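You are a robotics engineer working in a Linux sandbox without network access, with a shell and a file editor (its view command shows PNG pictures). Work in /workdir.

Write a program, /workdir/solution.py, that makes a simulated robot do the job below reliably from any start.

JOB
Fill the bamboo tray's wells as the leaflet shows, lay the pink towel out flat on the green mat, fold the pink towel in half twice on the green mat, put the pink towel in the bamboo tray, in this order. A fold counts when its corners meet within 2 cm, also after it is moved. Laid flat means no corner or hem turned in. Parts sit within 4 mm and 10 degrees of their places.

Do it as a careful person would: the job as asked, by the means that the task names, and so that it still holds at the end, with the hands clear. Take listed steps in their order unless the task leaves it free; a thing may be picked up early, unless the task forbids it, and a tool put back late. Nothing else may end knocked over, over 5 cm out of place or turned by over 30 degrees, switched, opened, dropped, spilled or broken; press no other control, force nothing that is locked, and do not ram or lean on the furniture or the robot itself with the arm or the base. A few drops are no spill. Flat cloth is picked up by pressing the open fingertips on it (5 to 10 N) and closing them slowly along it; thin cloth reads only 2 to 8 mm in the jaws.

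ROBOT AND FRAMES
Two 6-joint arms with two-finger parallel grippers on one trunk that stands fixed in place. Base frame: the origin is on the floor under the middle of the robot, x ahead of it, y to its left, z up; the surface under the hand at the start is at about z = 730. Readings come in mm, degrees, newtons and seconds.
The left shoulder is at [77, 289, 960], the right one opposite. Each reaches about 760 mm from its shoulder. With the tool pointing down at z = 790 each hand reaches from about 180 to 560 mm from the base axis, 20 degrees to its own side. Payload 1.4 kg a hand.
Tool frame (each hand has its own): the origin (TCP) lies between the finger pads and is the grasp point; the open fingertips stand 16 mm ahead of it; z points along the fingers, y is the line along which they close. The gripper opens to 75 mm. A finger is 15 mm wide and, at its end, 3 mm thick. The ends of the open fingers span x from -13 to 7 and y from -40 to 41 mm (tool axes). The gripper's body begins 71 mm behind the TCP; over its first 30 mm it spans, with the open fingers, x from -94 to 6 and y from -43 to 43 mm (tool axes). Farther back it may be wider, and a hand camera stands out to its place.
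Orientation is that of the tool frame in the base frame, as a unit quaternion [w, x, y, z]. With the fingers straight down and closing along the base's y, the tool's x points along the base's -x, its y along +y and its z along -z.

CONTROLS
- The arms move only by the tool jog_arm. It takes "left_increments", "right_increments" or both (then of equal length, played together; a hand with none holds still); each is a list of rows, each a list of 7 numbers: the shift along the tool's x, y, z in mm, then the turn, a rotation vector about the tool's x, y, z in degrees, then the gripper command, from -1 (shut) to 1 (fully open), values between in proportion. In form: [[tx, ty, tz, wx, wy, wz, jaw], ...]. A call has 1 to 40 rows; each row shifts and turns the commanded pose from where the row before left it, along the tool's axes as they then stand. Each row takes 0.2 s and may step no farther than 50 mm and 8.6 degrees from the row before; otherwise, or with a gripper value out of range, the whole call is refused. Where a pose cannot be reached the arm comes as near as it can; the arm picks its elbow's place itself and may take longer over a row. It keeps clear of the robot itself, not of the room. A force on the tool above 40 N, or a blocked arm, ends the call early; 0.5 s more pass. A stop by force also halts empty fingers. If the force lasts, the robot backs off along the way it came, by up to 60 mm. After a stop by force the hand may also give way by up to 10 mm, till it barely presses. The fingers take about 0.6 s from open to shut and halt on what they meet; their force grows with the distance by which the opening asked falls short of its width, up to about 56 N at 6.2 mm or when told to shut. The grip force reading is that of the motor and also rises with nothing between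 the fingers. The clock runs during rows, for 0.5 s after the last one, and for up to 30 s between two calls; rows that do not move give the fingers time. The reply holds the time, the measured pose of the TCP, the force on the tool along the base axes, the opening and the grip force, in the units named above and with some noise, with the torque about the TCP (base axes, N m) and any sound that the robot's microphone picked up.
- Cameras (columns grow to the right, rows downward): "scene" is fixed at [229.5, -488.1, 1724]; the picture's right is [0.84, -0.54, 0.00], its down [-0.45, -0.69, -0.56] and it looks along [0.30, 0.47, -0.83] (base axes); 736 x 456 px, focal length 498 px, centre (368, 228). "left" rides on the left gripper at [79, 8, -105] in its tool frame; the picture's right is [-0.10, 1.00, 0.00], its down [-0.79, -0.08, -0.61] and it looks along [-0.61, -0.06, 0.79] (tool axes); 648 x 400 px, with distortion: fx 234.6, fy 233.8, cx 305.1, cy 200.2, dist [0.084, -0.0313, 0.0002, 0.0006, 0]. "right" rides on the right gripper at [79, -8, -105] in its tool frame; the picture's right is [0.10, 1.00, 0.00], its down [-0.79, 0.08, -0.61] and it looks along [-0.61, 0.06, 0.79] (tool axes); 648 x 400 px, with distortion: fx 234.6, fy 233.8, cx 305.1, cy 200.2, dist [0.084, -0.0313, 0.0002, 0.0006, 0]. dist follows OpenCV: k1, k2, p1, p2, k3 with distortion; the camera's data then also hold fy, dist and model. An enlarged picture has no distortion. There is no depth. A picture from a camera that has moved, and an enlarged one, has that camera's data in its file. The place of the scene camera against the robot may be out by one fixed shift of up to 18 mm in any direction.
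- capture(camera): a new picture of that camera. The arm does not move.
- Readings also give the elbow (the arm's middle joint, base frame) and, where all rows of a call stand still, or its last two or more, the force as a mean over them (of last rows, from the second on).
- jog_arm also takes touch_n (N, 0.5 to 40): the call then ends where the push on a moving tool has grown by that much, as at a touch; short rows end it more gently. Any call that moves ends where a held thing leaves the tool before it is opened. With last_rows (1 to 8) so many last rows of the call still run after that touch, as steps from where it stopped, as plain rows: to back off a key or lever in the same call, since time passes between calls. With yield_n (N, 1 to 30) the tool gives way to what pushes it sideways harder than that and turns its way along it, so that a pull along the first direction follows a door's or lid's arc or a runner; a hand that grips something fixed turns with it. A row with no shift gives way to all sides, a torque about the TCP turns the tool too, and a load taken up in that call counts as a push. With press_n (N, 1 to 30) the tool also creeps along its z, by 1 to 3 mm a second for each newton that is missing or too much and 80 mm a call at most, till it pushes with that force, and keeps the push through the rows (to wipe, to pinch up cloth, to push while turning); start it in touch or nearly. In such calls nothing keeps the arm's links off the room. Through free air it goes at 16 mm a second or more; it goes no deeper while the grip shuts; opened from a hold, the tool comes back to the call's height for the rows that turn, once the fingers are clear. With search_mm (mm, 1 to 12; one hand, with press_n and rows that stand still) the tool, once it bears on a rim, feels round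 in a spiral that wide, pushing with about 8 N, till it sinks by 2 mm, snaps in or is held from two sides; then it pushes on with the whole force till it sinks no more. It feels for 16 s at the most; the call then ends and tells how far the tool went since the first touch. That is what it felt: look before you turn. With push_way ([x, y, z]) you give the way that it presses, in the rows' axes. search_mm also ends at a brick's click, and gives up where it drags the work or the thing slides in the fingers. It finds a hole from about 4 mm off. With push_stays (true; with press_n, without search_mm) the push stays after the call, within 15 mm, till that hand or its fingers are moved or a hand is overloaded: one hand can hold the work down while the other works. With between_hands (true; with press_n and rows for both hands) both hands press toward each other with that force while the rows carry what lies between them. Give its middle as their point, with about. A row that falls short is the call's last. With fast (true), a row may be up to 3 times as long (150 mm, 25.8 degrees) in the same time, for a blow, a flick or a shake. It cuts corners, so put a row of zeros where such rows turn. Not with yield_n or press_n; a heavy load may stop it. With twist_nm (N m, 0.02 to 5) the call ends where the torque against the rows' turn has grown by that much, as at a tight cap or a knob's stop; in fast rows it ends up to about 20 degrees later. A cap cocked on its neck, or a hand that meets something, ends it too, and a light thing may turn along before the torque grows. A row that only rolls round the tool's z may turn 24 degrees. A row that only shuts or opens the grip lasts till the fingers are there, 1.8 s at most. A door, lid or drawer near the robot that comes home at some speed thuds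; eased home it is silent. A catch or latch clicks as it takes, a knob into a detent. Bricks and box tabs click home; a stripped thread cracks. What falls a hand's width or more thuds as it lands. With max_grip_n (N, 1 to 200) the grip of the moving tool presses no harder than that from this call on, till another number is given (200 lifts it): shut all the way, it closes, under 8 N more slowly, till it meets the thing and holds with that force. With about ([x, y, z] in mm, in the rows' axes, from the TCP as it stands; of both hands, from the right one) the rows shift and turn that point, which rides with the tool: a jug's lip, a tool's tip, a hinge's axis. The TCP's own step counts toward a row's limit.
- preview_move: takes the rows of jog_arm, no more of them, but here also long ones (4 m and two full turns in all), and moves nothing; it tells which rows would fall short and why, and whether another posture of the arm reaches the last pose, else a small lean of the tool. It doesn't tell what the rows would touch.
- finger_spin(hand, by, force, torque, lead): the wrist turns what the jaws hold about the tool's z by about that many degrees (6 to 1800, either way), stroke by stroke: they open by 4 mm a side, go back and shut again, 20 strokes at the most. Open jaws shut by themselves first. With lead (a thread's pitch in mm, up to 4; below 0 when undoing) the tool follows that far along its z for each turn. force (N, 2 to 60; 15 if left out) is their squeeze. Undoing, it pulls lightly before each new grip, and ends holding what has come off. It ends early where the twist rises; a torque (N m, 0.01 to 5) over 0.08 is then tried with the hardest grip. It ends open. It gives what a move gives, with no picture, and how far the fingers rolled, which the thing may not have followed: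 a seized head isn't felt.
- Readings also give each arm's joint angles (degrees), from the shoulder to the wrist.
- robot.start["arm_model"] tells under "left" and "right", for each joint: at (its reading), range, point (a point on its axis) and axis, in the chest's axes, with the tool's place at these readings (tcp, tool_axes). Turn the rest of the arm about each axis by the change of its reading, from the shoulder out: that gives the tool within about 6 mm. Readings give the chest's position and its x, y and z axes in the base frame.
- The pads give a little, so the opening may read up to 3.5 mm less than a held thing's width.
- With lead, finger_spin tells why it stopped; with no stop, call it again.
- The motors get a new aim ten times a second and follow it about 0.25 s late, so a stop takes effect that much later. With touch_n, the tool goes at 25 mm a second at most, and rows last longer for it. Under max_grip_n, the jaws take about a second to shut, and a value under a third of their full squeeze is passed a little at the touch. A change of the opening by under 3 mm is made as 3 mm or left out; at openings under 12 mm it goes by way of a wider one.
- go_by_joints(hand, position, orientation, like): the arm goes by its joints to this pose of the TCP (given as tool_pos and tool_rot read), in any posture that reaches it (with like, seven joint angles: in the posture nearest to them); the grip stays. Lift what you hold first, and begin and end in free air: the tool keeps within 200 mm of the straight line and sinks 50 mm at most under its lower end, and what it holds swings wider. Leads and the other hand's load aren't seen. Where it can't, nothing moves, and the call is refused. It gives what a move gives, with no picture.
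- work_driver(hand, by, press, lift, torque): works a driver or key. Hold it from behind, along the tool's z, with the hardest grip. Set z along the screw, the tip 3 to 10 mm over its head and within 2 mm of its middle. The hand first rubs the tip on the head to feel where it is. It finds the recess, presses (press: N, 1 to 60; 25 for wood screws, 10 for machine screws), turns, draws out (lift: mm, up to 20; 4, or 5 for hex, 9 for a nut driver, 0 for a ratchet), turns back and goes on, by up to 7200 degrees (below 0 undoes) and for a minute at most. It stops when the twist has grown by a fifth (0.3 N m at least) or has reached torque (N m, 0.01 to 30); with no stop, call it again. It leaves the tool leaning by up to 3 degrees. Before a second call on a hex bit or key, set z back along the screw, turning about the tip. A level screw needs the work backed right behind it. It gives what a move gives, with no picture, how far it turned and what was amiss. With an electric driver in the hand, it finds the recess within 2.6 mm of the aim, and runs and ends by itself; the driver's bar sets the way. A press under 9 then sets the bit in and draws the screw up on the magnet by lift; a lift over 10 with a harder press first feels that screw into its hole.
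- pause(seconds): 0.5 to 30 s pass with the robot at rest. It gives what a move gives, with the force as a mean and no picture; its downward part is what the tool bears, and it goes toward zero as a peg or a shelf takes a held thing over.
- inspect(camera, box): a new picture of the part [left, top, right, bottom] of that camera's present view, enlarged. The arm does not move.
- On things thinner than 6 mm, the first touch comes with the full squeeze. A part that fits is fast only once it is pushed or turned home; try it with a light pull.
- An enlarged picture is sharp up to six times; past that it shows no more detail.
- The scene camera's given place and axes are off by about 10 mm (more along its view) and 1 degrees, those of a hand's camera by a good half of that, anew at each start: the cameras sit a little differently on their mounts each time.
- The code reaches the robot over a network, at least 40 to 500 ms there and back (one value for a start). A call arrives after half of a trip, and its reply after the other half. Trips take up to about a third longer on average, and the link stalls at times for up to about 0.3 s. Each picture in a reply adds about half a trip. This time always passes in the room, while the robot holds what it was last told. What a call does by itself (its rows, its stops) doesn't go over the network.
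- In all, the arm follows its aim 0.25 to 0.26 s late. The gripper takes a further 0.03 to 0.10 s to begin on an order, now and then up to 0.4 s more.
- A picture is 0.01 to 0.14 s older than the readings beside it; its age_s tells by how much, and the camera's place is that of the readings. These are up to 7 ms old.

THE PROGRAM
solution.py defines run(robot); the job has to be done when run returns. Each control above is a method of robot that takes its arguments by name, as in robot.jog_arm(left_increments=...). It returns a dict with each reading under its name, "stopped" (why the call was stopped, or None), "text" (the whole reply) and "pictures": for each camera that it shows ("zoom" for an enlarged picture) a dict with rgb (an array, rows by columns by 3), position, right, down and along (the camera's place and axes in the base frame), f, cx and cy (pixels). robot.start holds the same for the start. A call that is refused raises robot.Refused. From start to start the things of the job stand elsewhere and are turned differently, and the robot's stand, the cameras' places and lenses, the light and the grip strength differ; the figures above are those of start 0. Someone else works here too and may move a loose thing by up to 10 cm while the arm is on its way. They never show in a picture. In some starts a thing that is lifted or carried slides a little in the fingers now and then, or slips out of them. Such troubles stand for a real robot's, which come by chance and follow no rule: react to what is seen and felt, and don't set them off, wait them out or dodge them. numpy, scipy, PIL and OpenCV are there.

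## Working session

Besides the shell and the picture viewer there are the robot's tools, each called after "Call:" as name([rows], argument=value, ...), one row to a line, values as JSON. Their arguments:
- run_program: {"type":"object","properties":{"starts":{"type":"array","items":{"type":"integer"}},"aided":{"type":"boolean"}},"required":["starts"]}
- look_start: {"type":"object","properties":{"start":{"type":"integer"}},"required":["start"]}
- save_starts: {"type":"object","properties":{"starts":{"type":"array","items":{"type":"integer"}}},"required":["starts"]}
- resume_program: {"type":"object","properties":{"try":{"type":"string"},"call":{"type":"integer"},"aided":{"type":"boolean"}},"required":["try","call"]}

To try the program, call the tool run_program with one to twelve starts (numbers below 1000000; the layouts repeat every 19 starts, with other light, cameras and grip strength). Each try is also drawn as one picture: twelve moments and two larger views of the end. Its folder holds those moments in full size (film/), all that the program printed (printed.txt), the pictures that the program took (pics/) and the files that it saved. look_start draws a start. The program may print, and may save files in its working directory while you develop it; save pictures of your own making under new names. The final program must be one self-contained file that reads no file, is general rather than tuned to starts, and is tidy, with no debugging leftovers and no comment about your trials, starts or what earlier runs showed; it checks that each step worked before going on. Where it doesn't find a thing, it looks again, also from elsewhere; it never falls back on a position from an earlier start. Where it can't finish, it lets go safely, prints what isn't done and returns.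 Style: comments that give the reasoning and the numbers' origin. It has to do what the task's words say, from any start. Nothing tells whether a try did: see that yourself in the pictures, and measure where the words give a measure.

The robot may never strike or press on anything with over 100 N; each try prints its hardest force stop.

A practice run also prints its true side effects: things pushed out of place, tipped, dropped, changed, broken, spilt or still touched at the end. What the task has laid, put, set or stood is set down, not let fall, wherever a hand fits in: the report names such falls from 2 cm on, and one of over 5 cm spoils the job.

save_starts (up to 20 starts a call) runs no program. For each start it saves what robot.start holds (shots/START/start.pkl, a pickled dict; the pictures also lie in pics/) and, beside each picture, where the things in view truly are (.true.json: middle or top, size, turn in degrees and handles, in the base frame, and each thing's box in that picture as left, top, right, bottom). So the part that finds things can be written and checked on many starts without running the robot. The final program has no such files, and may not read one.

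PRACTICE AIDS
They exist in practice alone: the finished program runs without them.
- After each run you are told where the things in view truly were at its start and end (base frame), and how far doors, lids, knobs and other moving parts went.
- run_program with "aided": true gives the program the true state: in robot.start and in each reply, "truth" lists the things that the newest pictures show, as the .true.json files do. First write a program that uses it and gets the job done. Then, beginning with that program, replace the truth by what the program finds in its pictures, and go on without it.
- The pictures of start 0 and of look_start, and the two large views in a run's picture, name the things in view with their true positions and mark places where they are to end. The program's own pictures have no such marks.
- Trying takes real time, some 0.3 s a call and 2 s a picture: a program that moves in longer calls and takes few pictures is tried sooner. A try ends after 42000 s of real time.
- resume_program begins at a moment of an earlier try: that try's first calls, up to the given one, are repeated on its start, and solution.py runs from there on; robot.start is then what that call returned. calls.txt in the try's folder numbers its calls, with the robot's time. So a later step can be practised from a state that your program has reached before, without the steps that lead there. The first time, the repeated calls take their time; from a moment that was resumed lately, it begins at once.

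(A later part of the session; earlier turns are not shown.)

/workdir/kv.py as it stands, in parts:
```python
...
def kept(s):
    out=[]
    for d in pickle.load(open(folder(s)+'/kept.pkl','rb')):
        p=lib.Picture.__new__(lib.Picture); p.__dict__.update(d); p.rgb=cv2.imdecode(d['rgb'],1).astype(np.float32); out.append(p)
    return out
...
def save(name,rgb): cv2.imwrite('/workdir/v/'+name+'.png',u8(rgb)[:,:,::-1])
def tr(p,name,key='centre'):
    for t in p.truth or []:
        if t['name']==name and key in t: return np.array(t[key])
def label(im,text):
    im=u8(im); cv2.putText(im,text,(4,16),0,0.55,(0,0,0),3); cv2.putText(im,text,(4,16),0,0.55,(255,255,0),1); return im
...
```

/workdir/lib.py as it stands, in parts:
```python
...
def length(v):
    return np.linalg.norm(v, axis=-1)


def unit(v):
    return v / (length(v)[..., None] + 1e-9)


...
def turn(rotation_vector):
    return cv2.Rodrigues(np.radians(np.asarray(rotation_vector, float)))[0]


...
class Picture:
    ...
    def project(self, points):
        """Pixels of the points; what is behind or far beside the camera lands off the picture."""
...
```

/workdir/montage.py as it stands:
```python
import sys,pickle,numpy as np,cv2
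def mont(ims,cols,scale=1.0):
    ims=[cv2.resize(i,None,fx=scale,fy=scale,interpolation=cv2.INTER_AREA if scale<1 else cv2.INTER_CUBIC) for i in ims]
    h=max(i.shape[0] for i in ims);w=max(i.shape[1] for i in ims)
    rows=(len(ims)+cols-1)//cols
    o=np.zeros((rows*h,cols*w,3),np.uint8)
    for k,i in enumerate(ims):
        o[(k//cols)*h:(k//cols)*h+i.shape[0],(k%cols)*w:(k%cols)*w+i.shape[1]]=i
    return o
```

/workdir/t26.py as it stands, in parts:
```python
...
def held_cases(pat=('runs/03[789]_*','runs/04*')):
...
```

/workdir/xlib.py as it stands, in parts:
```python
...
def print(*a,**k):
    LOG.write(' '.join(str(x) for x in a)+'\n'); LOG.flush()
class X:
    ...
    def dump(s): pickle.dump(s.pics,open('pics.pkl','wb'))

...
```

View /workdir/v/a.png

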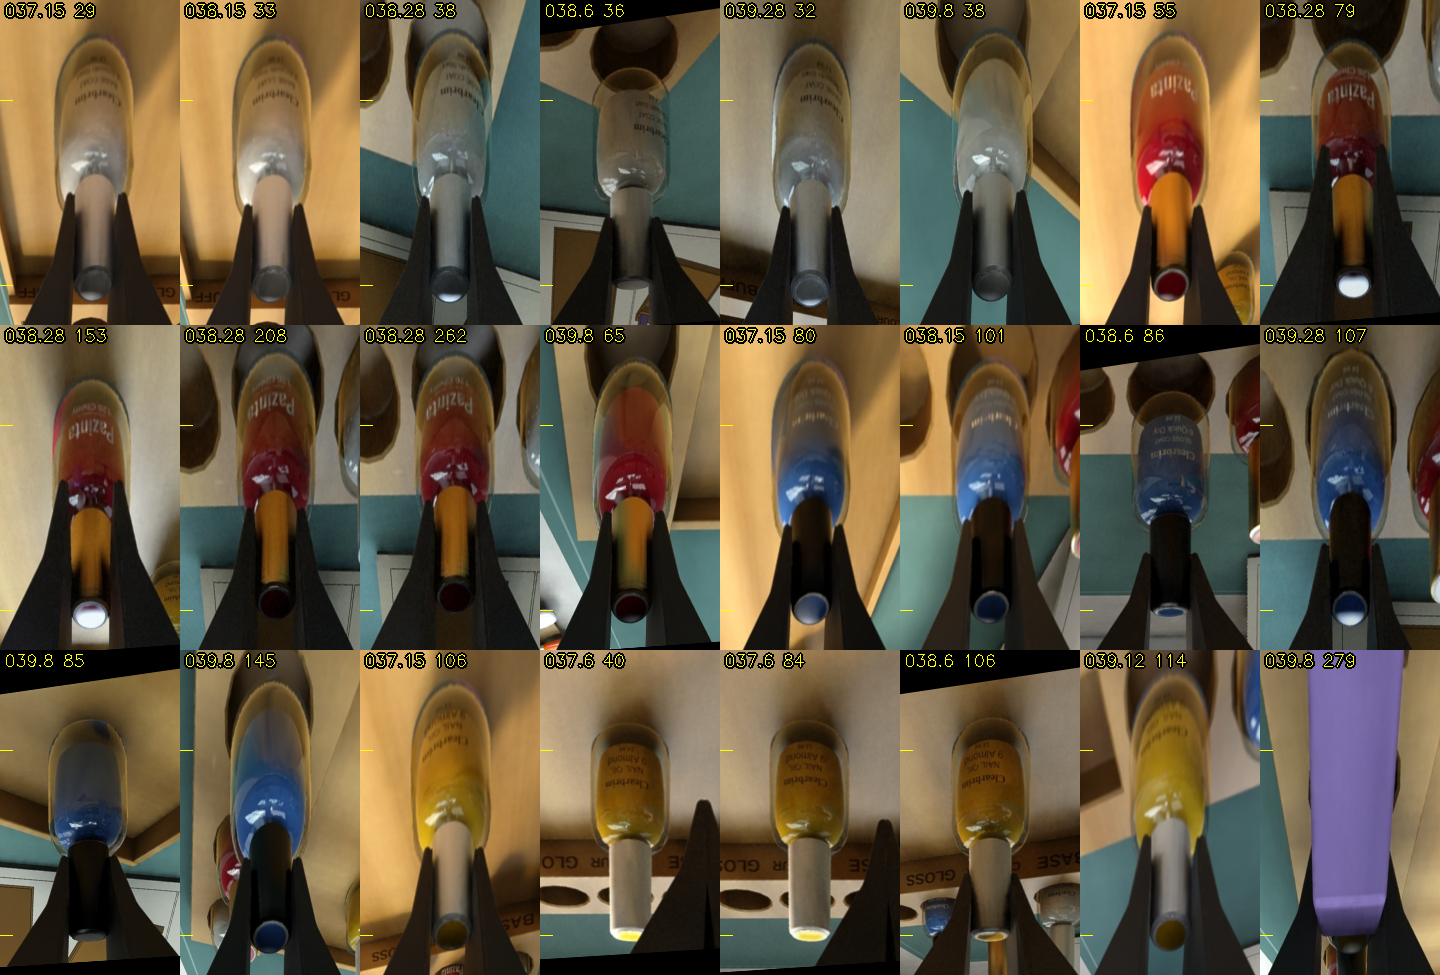

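```bash
cd /workdir && ./lg 039_start8 'plan|HELD (gr|pr)|seated|top |centre \[|SPOT' 150 | awk -F'[# ]' '($2>=76 && $2<=86) || $2>=258' | cut -c1-140; python - <<'E'
from kv import *
B=kept('039_start8')
sel=[p for p in B if p.n>258 and p.tag in('close','held')]+[p for p in B if p.n in(263,264,265)and p.tag=='look'][:1]
save('a',mont([label(cv2.resize(p.rgb,None,fx=330/p.rgb.shape[1],fy=330/p.rgb.shape[1],interpolation=cv2.INTER_AREA),f'#{p.n} {tr(p,"sanding block","tilt")}') for p in sel[:16]],4))
E
```

```text
#76 121s seated? [ 2.  -0.2  0. ] 1.0228171
#78 127s SPOTERR [([0, -1], 1.0), ([-2, 0], 1.0), ([3, 3], 0.71), ([-3, -4], 0.76), ([6, 12], 0.66)]
#78 127s plan gloss coat right 11.6 30.0 0
#80 131s SPOTERR [([0, -1], 0.69)]
#81 131s top [-0.5  1.  74. ] 116.5 0.9342592
#83 135s centre [39 28  0] [1.1 0.3 0.3]
#85 138s HELD gripped w 15.6 [30.5  0.  55.4] F [-4.6, -2.9, -0.2] true centre-model [-4.9  1.7 -1.8] tilt 1
#260 417s HELD pressed 7 w 20.4 [-7.5  0.7  9. ] F [0.2, 0.3, 5.1]
#265 422s seated? [-1.4 -0.   0. ] 0.34792277
#267 427s SPOTERR [([-1, -1], 1.0), ([-2, 0], 1.0), ([-2, -1], 1.0), ([-1, 0], 1.0), ([14, 12], 0.46)]
#269 432s SPOTERR [([-1, -1], 1.0), ([-2, 0], 1.0), ([-2, -1], 1.0), ([-1, 0], 1.0), ([-6, 4], 0.32)]
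#269 432s plan sanding block right -18.3 5.0 0.0
#271 436s SPOTERR [([22, -6], 0.5)]
#272 436s top [ 7.3 -3.2 74. ] 164.6 0.5009233
#272 436s plan sanding block right -15.4 5.0 -3.0
#274 441s SPOTERR [([23, -6], 0.64)]
#275 441s top [ 5.1 -5.1 74. ] 157.2 0.46653843
#277 445s centre [27 90  0] [ 0.2  0.1 -0.4]
#279 449s HELD gripped w 20.4 [ 2.9 -0.  65.5] F [0.5, 0.9, 0.6] true centre-model [ 27.5  -1.6 -15.4] tilt 26
#290 469s HELD pressed 0 w 20.4 [1.9 1.1 3.2] F [-1.5, -0.2, 1.0]
#295 474s seated? [ 4.1 -2.8  0. ] 0.50615346
#297 479s SPOTERR [([-1, -1], 1.0), ([-2, 0], 1.0), ([-2, -1], 1.0), ([-1, 1], 1.0), ([16, 0], 0.31)]
#299 484s SPOTERR [([-1, -1], 1.0), ([-2, 0], 1.0), ([-2, -1], 1.0), ([-1, 1], 1.0), ([8, 0], 0.43)]
#299 484s plan sanding block right -18.4 5.0 0.0
#301 488s SPOTERR [([12, -3], 0.67)]
#302 488s top [-8.3  1.9 74. ] 163.5 0.51240414
#304 492s centre [23 95  0] [-1.2 -1.6  0.3]
#308 498s HELD gripped w 20.4 [ 2.   0.  66.8] F [-0.6, -0.2, 1.0] true centre-model [ 5.5 -0.9  7.6] tilt 41
#319 517s HELD pressed 0 w 20.4 [0.9 0.3 7.8] F [-1.4, -0.9, 2.8]
#324 522s seated? [-6.8  1.6  0. ] 0.4497799
#326 528s SPOTERR [([-1, -1], 1.0), ([-2, 0], 1.0), ([-2, -1], 1.0), ([-1, 1], 1.0), ([21, -5], 0.3)]
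#328 532s SPOTERR [([-1, -1], 1.0), ([-2, 0], 1.0), ([-2, -1], 1.0), ([-1, 1], 1.0), ([15, -4], 0.41)]
#328 532s plan sanding block right -18.4 5.0 0.0
#330 536s SPOTERR [([13, -4], 0.67)]
#331 536s top [-6.5  1.  74. ] 162.6 0.5137389
#333 540s centre [21 96  0] [0.3 0.2 0.5]
#335 545s HELD gripped w 0.3 [ 2.5 -0.  64.8] F [-1.4, -1.1, 0.0] true centre-model [7.2 1.2 4.4] tilt 73
#340 555s SPOTERR [([-1, -1], 1.0), ([-2, 0], 1.0), ([-2, -1], 1.0), ([-1, 1], 1.0), ([21, -5], 0.29)]
#342 560s SPOTERR [([-1, -1], 1.0), ([-2, 0], 1.0), ([-2, -1], 1.0), ([-1, 1], 1.0), ([15, -4], 0.41)]
#342 560s plan sanding block right -18.4 5.0 0.0
#344 564s SPOTERR [([15, -5], 0.67)]
#345 564s top [-9.5  1.  74. ] 161.6 0.4849271
#347 568s centre [24 99  0] [-2.3 -0.8 -3.4]
#351 576s HELD gripped w 0.7 [ 1.5 -0.  66.6] F [1.8, -0.7, -0.7] true centre-model [6.6 1.4 4.5] tilt 73
```

View /workdir/v/a.png

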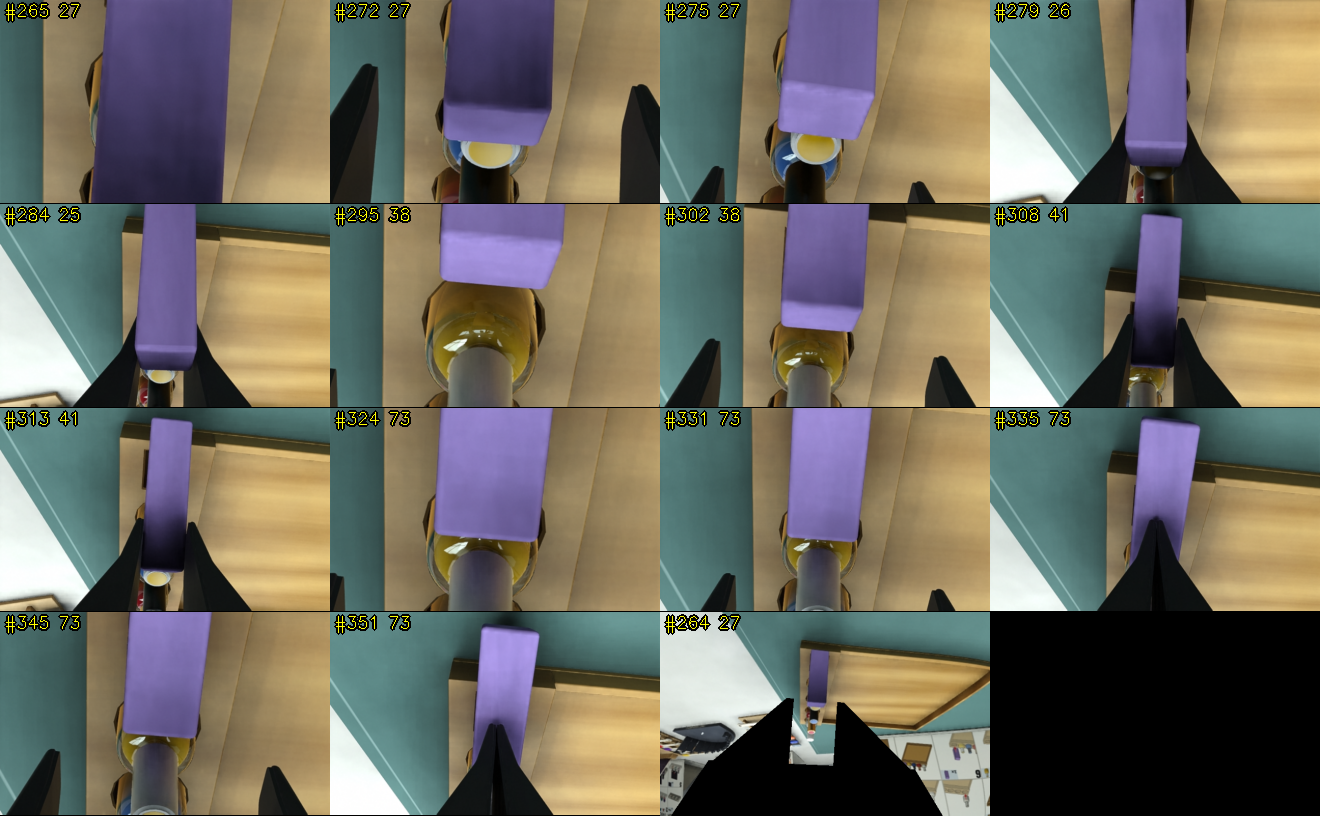

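```bash
cd /workdir && cat > t27.py <<'E'
from t26 import *
import itertools,sys
G=dict(top=6.9,caph=42.0,foot_r=13.8,foot_h=1.2,body=15.0,bh=12.2,bfoot=0.5,btop=73.3)
def arcs(radius,height,span,pieces):
    a=np.radians(np.linspace(-span,span,pieces*5,endpoint=False)+span/(pieces*5))
    return np.stack([radius*np.cos(a),radius*np.sin(a),0*a+height],1),np.stack([-np.sin(a),np.cos(a),0*a],1)
def lines(near,height,pieces):
    y=np.linspace(-9,9,pieces*5); return np.stack([0*y+near,y,0*y+height],1),np.tile(Y,(len(y),1))
def model(square,G):
    if square: E=[lines(G['bh'],G['bfoot'],4),lines(G['bh'],G['btop'],2),lines(-G['bh'],G['btop'],2)]
    else: E=[arcs(G['foot_r'],G['foot_h'],70,6),arcs(8,G['caph'],70,3),arcs(G['top'],74,180,6)]
    return np.vstack([e[0] for e in E]),np.vstack([e[1] for e in E])
def grads(p):
    if not hasattr(p,'g'):
        v=np.log(cv2.GaussianBlur(p.rgb,(0,0),0.3*p.focal[0]/160)+25); s=p.focal[0]/160*1.2
        p.g=[cv2.Sobel(v,-1,*o)/8*s for o in((1,0),(0,1))]
    return p.g
def scores(p,square,foot,axes,shifts,G):
    pts,tan=model(square,G); P=foot+(shifts[:,None]+pts)@axes.T
    px=p.project(P); t=unit(p.project(P+tan@axes.T)-px); px=px.astype(np.float32)
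    gx,gy=(cv2.remap(g,px[...,0],px[...,1],cv2.INTER_LINEAR) for g in grads(p))
    across=(gx*t[...,1:]-gy*t[...,:1]).reshape(len(shifts),-1,5,3); along=(gx*t[...,:1]+gy*t[...,1:]).reshape(across.shape)
    return np.sqrt(np.maximum(length(across.mean(2))-length(along).mean(2),0))
def frame(p):
    near=unit(p.tool[1][:,0]*(1,1,0)); return np.stack([near,np.cross(Z,near),Z],1)
if __name__=='__main__':
    C=[c for c in held_cases() if c[5]<3 and abs(((c[4]+67*Z-c[2].tool[0])@c[2].tool[1])[1])<3 and abs(((c[4]+67*Z-c[2].tool[0])@c[2].tool[1])[0])<9]
    pickle.dump(C,open('/tmp/held.pkl','wb')); print(len(C))
    dx=np.arange(-8,8.01,0.25)
    for square,groups in((False,{'foot':slice(0,6),'cap':slice(6,9),'top':slice(9,15)}),(True,{'foot':slice(0,4),'near':slice(4,6),'far':slice(6,8)})):
        R={}
        for f,n,p,k,foot,tilt in C:
            if (k==4)!=square: continue
            A=frame(p); y=((p.tool[0]-foot)@A)[1]
            S=scores(p,square,foot+y*A[:,1],A,dx[:,None]*X,G); pitch=round(math.degrees(math.asin(-p.tool[1][2,0]))/25)
            R.setdefault((k,pitch),[]).append([(dx[S[:,g].mean(1).argmax()],S[:,g].mean(1).max()) for g in groups.values()])
        for key,r in sorted(R.items()):
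            r=np.array(r); print(key,len(r),*[f'{g}: {np.median(r[:,j,0]):.1f} mad {np.median(abs(r[:,j,0]-np.median(r[:,j,0]))):.1f} out {(abs(r[:,j,0]-np.median(r[:,j,0]))>2.5).sum()} c {np.median(r[:,j,1]):.2f} |' for j,g in enumerate(groups)])
E
python t27.py
```

```text
88
(0, 0) 12 foot: 0.2 mad 0.8 out 1 c 0.72 | cap: 1.1 mad 0.4 out 1 c 0.44 | top: -0.8 mad 0.4 out 1 c 0.49 |
(0, 1) 2 foot: 1.9 mad 0.1 out 0 c 0.73 | cap: 4.2 mad 0.5 out 0 c 0.54 | top: -0.5 mad 0.8 out 0 c 0.53 |
(1, 0) 20 foot: 0.8 mad 1.0 out 0 c 0.76 | cap: 1.5 mad 0.6 out 2 c 0.70 | top: 0.0 mad 1.1 out 4 c 0.77 |
(1, 1) 2 foot: 1.2 mad 0.2 out 0 c 0.80 | cap: 3.1 mad 0.1 out 0 c 0.83 | top: 0.9 mad 3.6 out 2 c 0.55 |
(2, 0) 21 foot: 0.5 mad 1.2 out 7 c 0.70 | cap: 1.5 mad 0.5 out 1 c 1.09 | top: 0.2 mad 0.5 out 2 c 0.93 |
(2, 1) 7 foot: 1.5 mad 0.2 out 0 c 0.99 | cap: 2.2 mad 0.2 out 0 c 0.71 | top: -5.0 mad 1.8 out 2 c 0.64 |
(3, 0) 9 foot: 1.5 mad 0.8 out 0 c 0.69 | cap: 2.2 mad 0.2 out 1 c 0.76 | top: -0.5 mad 0.5 out 1 c 0.54 |
(3, 1) 2 foot: -2.6 mad 5.1 out 2 c 0.74 | cap: 4.0 mad 0.2 out 0 c 0.65 | top: -1.5 mad 0.2 out 0 c 0.81 |
(4, 0) 9 foot: 0.2 mad 0.2 out 0 c 0.40 | near: 0.2 mad 1.0 out 2 c 0.25 | far: 0.2 mad 0.2 out 0 c 1.22 |
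(4, 1) 4 foot: 0.8 mad 0.2 out 0 c 0.80 | near: -3.5 mad 0.5 out 1 c 0.67 | far: -3.0 mad 0.2 out 0 c 1.21 |
```

```bash
cd /workdir && cat > t28.py <<'E'
from t27 import *
G.update(caph=39.3,foot_h=0.2,btop=74,bfoot=0)
C=[c for c in held_cases() if c[5]<30 and abs(((c[4]+67*Z-c[2].tool[0])@c[2].tool[1])[1])<3 and c[2].n and abs(((c[4]+67*Z-c[2].tool[0])@c[2].tool[1])[0])<9+c[5]]
rng=np.random.default_rng(1); R={}; import time; t0=time.time()
for f,n,p,k,foot,tilt in C:
    A=frame(p); y=((p.tool[0]-foot)@A)[1]; foot0=foot+y*A[:,1]
    slid=(p.tool[0]-foot)[2]-66
    guess=foot0+rng.uniform(-3,3)*A[:,0]+(slid if abs(slid)>5 else 0)*Z
    sh=np.array(list(itertools.product(np.arange(-8,8.1,.5),(-1,0,1),np.arange(-20,8.1,1))))
    best=(-9,)
    for t in (np.arange(-30,31,2) if k==4 else (0,)):
        Rt=turn(A[:,1]*t); pivot=guess+64*Z; ft=pivot-Rt@(64*Z)
        S=scores(p,k==4,ft,Rt@A,sh,G).mean(1); S2=S-0.008*abs(sh[:,0])-0.006*abs(sh[:,2])-0.003*abs(t)
        j=S2.argmax()
        if S2[j]>best[0]: best=(S2[j],S[j],ft+Rt@A@sh[j],t,ft+Rt@A@(sh[j]+37*Z))
    e=(best[4]-foot-37*Z)@A; pitch=round(math.degrees(math.asin(-p.tool[1][2,0]))/25)
    R.setdefault((k,pitch),[]).append((e[0],e[2],best[1]))
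    if abs(e[0])>2 or abs(e[2])>3.5 or k==4: print(f,n,k,'err',e,'c %.2f'%best[1],'tilt',best[3],tilt,'slid %.0f'%slid)
for key,r in sorted(R.items()): r=np.array(r); print(key,len(r),'median',np.median(r[:,:2],0),'sd',r[:,:2].std(0),'cmin %.2f'%r[:,2].min())
print(time.time()-t0)
E
python t28.py
```

```text
037_start15 131 4 err [ 0.4  1.5 -0. ] c 0.53 tilt 2 0 slid -2
037_start15 144 4 err [-1.3  2.1 -2. ] c 0.63 tilt 0 0 slid 1
037_start15 156 4 err [ 0.5 -0.1  0. ] c 0.52 tilt 0 0 slid -1
037_start15 170 4 err [ 0.2  2.6 -1. ] c 0.60 tilt 0 0 slid -1
037_start15 182 4 err [-0.5  2.2 -1. ] c 0.61 tilt 0 1 slid -1
038_start15 97 2 err [-1.9 -1.9 -6. ] c 0.83 tilt 0 1 slid -2
038_start15 109 2 err [-1.8 -1.6 -7. ] c 0.86 tilt 0 2 slid -3
038_start15 177 4 err [-0.3  0.1 -1. ] c 0.66 tilt 0 0 slid -0
038_start15 182 4 err [-2.8 -0.9 -3.1] c 0.94 tilt -2 0 slid 0
038_start28 220 1 err [-1.8 -2.8 -4. ] c 0.73 tilt 0 2 slid -2
038_start28 262 1 err [-2.6 -1.5 -8. ] c 0.72 tilt 0 2 slid -3
038_start6 61 1 err [ 2.6 -0.2  2. ] c 0.67 tilt 0 0 slid -0
038_start6 111 3 err [ 2.5 -1.3  1. ] c 0.71 tilt 0 1 slid 0
038_start6 132 4 err [-1.  -1.6  2.7] c 0.77 tilt -12 1 slid -0
038_start6 137 4 err [-0.6  0.2 -0.1] c 0.92 tilt -2 0 slid 1
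039_start12 57 1 err [-2.9 -1.7 -2. ] c 0.68 tilt 0 0 slid 0
039_start12 62 1 err [2.3 0.7 2. ] c 0.68 tilt 0 0 slid 0
039_start12 87 2 err [-2.5 -0.4 -3. ] c 0.83 tilt 0 0 slid -0
039_start12 135 4 err [ 0.3 -0.2 -0.9] c 0.57 tilt 2 1 slid -0
039_start12 140 4 err [0.3 0.7 0. ] c 0.83 tilt 0 1 slid 1
039_start28 37 0 err [-2.5  1.1 -4. ] c 0.53 tilt 0 1 slid 0
039_start28 125 2 err [-2.7 -0.3 -2.4] c 0.92 tilt 0 1 slid 11
039_start28 143 2 err [-2.1 -0.7 -2.5] c 0.86 tilt 0 0 slid 11
039_start8 90 2 err [2.5 0.2 1.6] c 0.69 tilt 0 0 slid -5
039_start8 117 2 err [ 3.5 -0.5  2.9] c 0.77 tilt 0 0 slid -5
039_start8 195 4 err [ 0.8 -0.2  1.1] c 0.82 tilt -2 0 slid -4
039_start8 200 4 err [ 7.4 -1.7  6.1] c 1.18 tilt -28 0 slid -4
039_start8 209 4 err [ 4.3 -1.8 -1.2] c 0.78 tilt -14 5 slid -5
039_start8 218 4 err [ 1.6 -1.9  1.7] c 0.72 tilt -10 11 slid -6
039_start8 227 4 err [ 0.4 -1.2 -8.4] c 0.66 tilt 0 12 slid -7
039_start8 236 4 err [ 0.6 -2.1 -7.7] c 0.73 tilt 0 13 slid -8
039_start8 245 4 err [-0.5 -1.3 -8.1] c 0.68 tilt -4 14 slid -8
039_start8 254 4 err [ 0.9 -2.  -6.1] c 0.80 tilt -6 17 slid -9
039_start8 284 4 err [-6.4 -1.6 -9.5] c 0.18 tilt 0 25 slid -13
(0, 0) 12 median [-0.6  0.5] sd [1.2 1.6] cmin 0.51
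(0, 1) 2 median [-0.  0.] sd [0.6 0. ] cmin 0.58
(1, 0) 20 median [-0.7 -1. ] sd [1.2 2.2] cmin 0.68
(1, 1) 2 median [1.6 1.5] sd [1.  0.5] cmin 0.64
(2, 0) 21 median [-1.1 -1. ] sd [0.9 1.9] cmin 0.68
(2, 1) 7 median [1.6 1.4] sd [1.1 0.8] cmin 0.52
(3, 0) 9 median [0.6 0. ] sd [0.5 0.8] cmin 0.23
(3, 1) 2 median [0.8 0.5] sd [1.7 0.5] cmin 0.70
(4, 0) 10 median [-0. -1.] sd [2.1 2.7] cmin 0.18
(4, 1) 10 median [ 0.7 -0.7] sd [2.5 4.9] cmin 0.66
23.459071159362793
```

```bash
cd /workdir && cat > t28.py <<'E'
from t27 import *
G.update(caph=39.3,foot_h=0.2,btop=74,bfoot=0)
import re
C=held_cases(); rng=np.random.default_rng(1); logs={}
E={}
def search(p,k,foot,A,way,lo,hi,sel=slice(None)):
    d=np.arange(lo,hi,0.25); sh=(d[:,None,None]*way+np.array([-1,0,1])[None,:,None]*Y).reshape(-1,3)
    S=scores(p,k==4,foot,A,sh,G)[:,sel].mean(1).reshape(len(d),3).max(1); j=(S-0.004*abs(d)).argmax(); return d[j],S[j]
for f,n,p,k,foot,tilt in C:
    if f not in logs: logs[f]=open('runs/'+f+'/log.txt').read()
    m=re.search(rf'#{n} \d+s HELD (\w+) w ([\d.]+) \[([^\]]*)\].*model \[([^\]]*)\]',logs[f])
    if not m or float(m[2])<10: continue
    A=frame(p); P,T=p.tool
    if m[1]=='gripped':
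        fit=np.array(m[3].split(),float); old=np.array(m[4].split(),float)@T.T@A
        if length(old)>10: fit=None; continue
        d,c=search(p,k,P+T@fit,A,X,-7,7,slice(0,4) if k==4 else slice(0,9)); fit=fit+d*A[:,0]@T; errs=[]
        print(f,n,k,'grip old %.1f new %.1f c %.2f'%(-old[0],d-old[0],c),end=' ')
    elif fit is not None and m[1]=='hover':
        s,c=search(p,k,P+T@fit,A,-Z,-8,22); e=(P+T@fit-s*Z-foot)@A
        print('| s %.1f ex %.1f ez %.1f c %.2f'%(s,e[0],e[2],c),end=' ')
    if m[1]=='gripped': pass
    if m[1]=='hover': print()
E
python t28.py | cut -c1-120 | grep -v '^|' ; python t28.py | grep '^|' | cut -c1-36 | tr '\n' ' '
```

```text
037_start15 29 0 grip old 0.8 new -0.4 c 0.58 | s 3.2 ex -0.9 ez -3.2 c 0.54 
037_start15 55 1 grip old -0.0 new -0.8 c 0.67 | s 0.0 ex -1.0 ez -0.7 c 0.68 
037_start15 80 2 grip old 1.6 new -0.6 c 0.65 | s 0.5 ex -0.3 ez -0.6 c 0.84 
037_start15 106 3 grip old 1.3 new -0.2 c 0.70 | s 0.2 ex -0.2 ez -1.0 c 0.62 
037_start15 131 4 grip old 0.5 new -1.5 c 0.37 037_start15 144 4 grip old 0.1 new -0.4 c 0.41 037_start15 156 4 grip old
038_start15 59 1 grip old 0.6 new 0.4 c 0.69 | s 0.5 ex -0.1 ez -0.3 c 0.76 
038_start15 84 2 grip old 1.5 new -0.5 c 0.64 | s 0.5 ex 0.5 ez -0.2 c 0.79 
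038_start15 127 2 grip old 0.1 new -0.7 c 0.65 | s 0.5 ex 0.1 ez 0.2 c 0.83 
038_start15 152 3 grip old 1.3 new 0.3 c 0.72 | s -0.5 ex 0.7 ez 0.8 c 0.61 
038_start15 177 4 grip old 0.5 new -0.2 c 0.45 | s -0.2 ex -0.1 ez -0.5 c 0.88 
038_start28 33 0 grip old 1.5 new -1.5 c 0.57 | s -1.8 ex -0.9 ez -0.5 c 0.52 






038_start28 195 1 grip old 2.3 new -2.4 c 0.67 | s -0.2 ex -1.2 ez 0.1 c 0.75 
038_start28 237 1 grip old 1.5 new -2.2 c 0.70 | s -0.5 ex -0.8 ez 0.2 c 0.76 
038_start6 31 0 grip old 2.2 new 0.4 c 0.54 | s 0.8 ex 0.0 ez -0.6 c 0.62 
038_start6 56 1 grip old 0.3 new -0.9 c 0.68 | s 0.2 ex 0.3 ez 0.5 c 0.65 
038_start6 81 2 grip old -0.1 new 1.1 c 0.59 | s 0.2 ex 1.9 ez 1.5 c 0.75 
038_start6 106 3 grip old 1.7 new -0.8 c 0.54 | s 0.2 ex 0.8 ez 0.5 c 0.62 
038_start6 132 4 grip old 1.1 new -0.7 c 0.56 | s 0.5 ex 0.7 ez 0.2 c 0.87 
039_start12 32 0 grip old 1.8 new -0.7 c 0.50 | s -0.8 ex -1.1 ez -0.2 c 0.53 
039_start12 57 1 grip old -1.0 new -1.5 c 0.56 | s 0.0 ex 0.5 ez -0.1 c 0.66 
039_start12 82 2 grip old -1.4 new -0.7 c 0.64 | s 0.8 ex -0.4 ez -0.8 c 0.80 
039_start12 109 3 grip old 0.9 new -0.1 c 0.64 | s 0.5 ex 0.6 ez 0.2 c 0.60 
039_start12 135 4 grip old 1.4 new -0.6 c 0.57 | s 0.5 ex -0.1 ez -0.7 c 0.79 
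039_start28 32 0 grip old 0.2 new -2.1 c 0.58 | s -0.8 ex -0.8 ez -0.1 c 0.54 
039_start28 59 1 grip old -0.8 new -1.1 c 0.81 | s -0.2 ex 0.1 ez -0.0 c 0.74 
039_start28 84 2 grip old 1.0 new -0.5 c 0.73 | s 10.2 ex 1.0 ez 1.5 c 0.85 
039_start8 33 0 grip old 2.6 new -1.9 c 0.65 | s -0.2 ex -0.9 ez -2.3 c 0.46 
039_start8 60 1 grip old 1.4 new -1.1 c 0.57 | s -2.2 ex -0.7 ez -1.3 c 0.74 
039_start8 85 2 grip old 3.3 new -3.2 c 0.47 | s -0.2 ex -1.7 ez -2.4 c 0.59 
039_start8 140 2 grip old -0.8 new -4.8 c 0.55 | s 4.5 ex -4.8 ez -4.5 c 0.57 
039_start8 165 3 grip old 1.6 new 1.4 c 0.62 | s 0.5 ex 1.0 ez 1.3 c 0.68 
039_start8 195 4 grip old -2.2 new 0.3 c 0.77 | s -1.5 ex -0.9 ez 0.3 c 0.63 

039_start8 308 4 grip old -4.8 new -2.8 c 0.05 | s 8.5 ex -3.9 ez -0.4 c 0.32 
| s 0.8 ex 0.5 ez -0.5 c 0.80  | s -1.5 ex 0.4 ez 1.3 c 0.65  | s -2.0 ex 0.1 ez 1.4 c 0.69  | s 10.8 ex 0.9 ez 1.2 c 0.93  | s 10.8 ex 1.1 ez 0.6 c 0.91  | s 10.0 ex 0.5 ez 1.4 c 0.82  | s 11.0 ex -0.4 ez 0.2 c 0.80  | s 9.8 ex 0.5 ez 2.0 c 0.81  | s 11.5 ex -0.0 ez -0.3 c 0.77  | s 0.0 ex -3.0 ez -2.7 c 0.55  | s -0.2 ex -2.2 ez -2.3 c 0.59  | s -0.2 ex -2.0 ez -2.1 c 0.57  | s 20.5 ex -2.6 ez -22.6 c 0.60  | s 9.5 ex -3.3 ez -13.0 c 0.42  | s 10.8 ex -3.8 ez -15.2 c 0.54  | s 11.2 ex -4.5 ez -16.0 c 0.60  | s 12.5 ex -4.7 ez -17.7 c 0.55  | s 14.8 ex -5.3 ez -20.9 c 0.67  
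```

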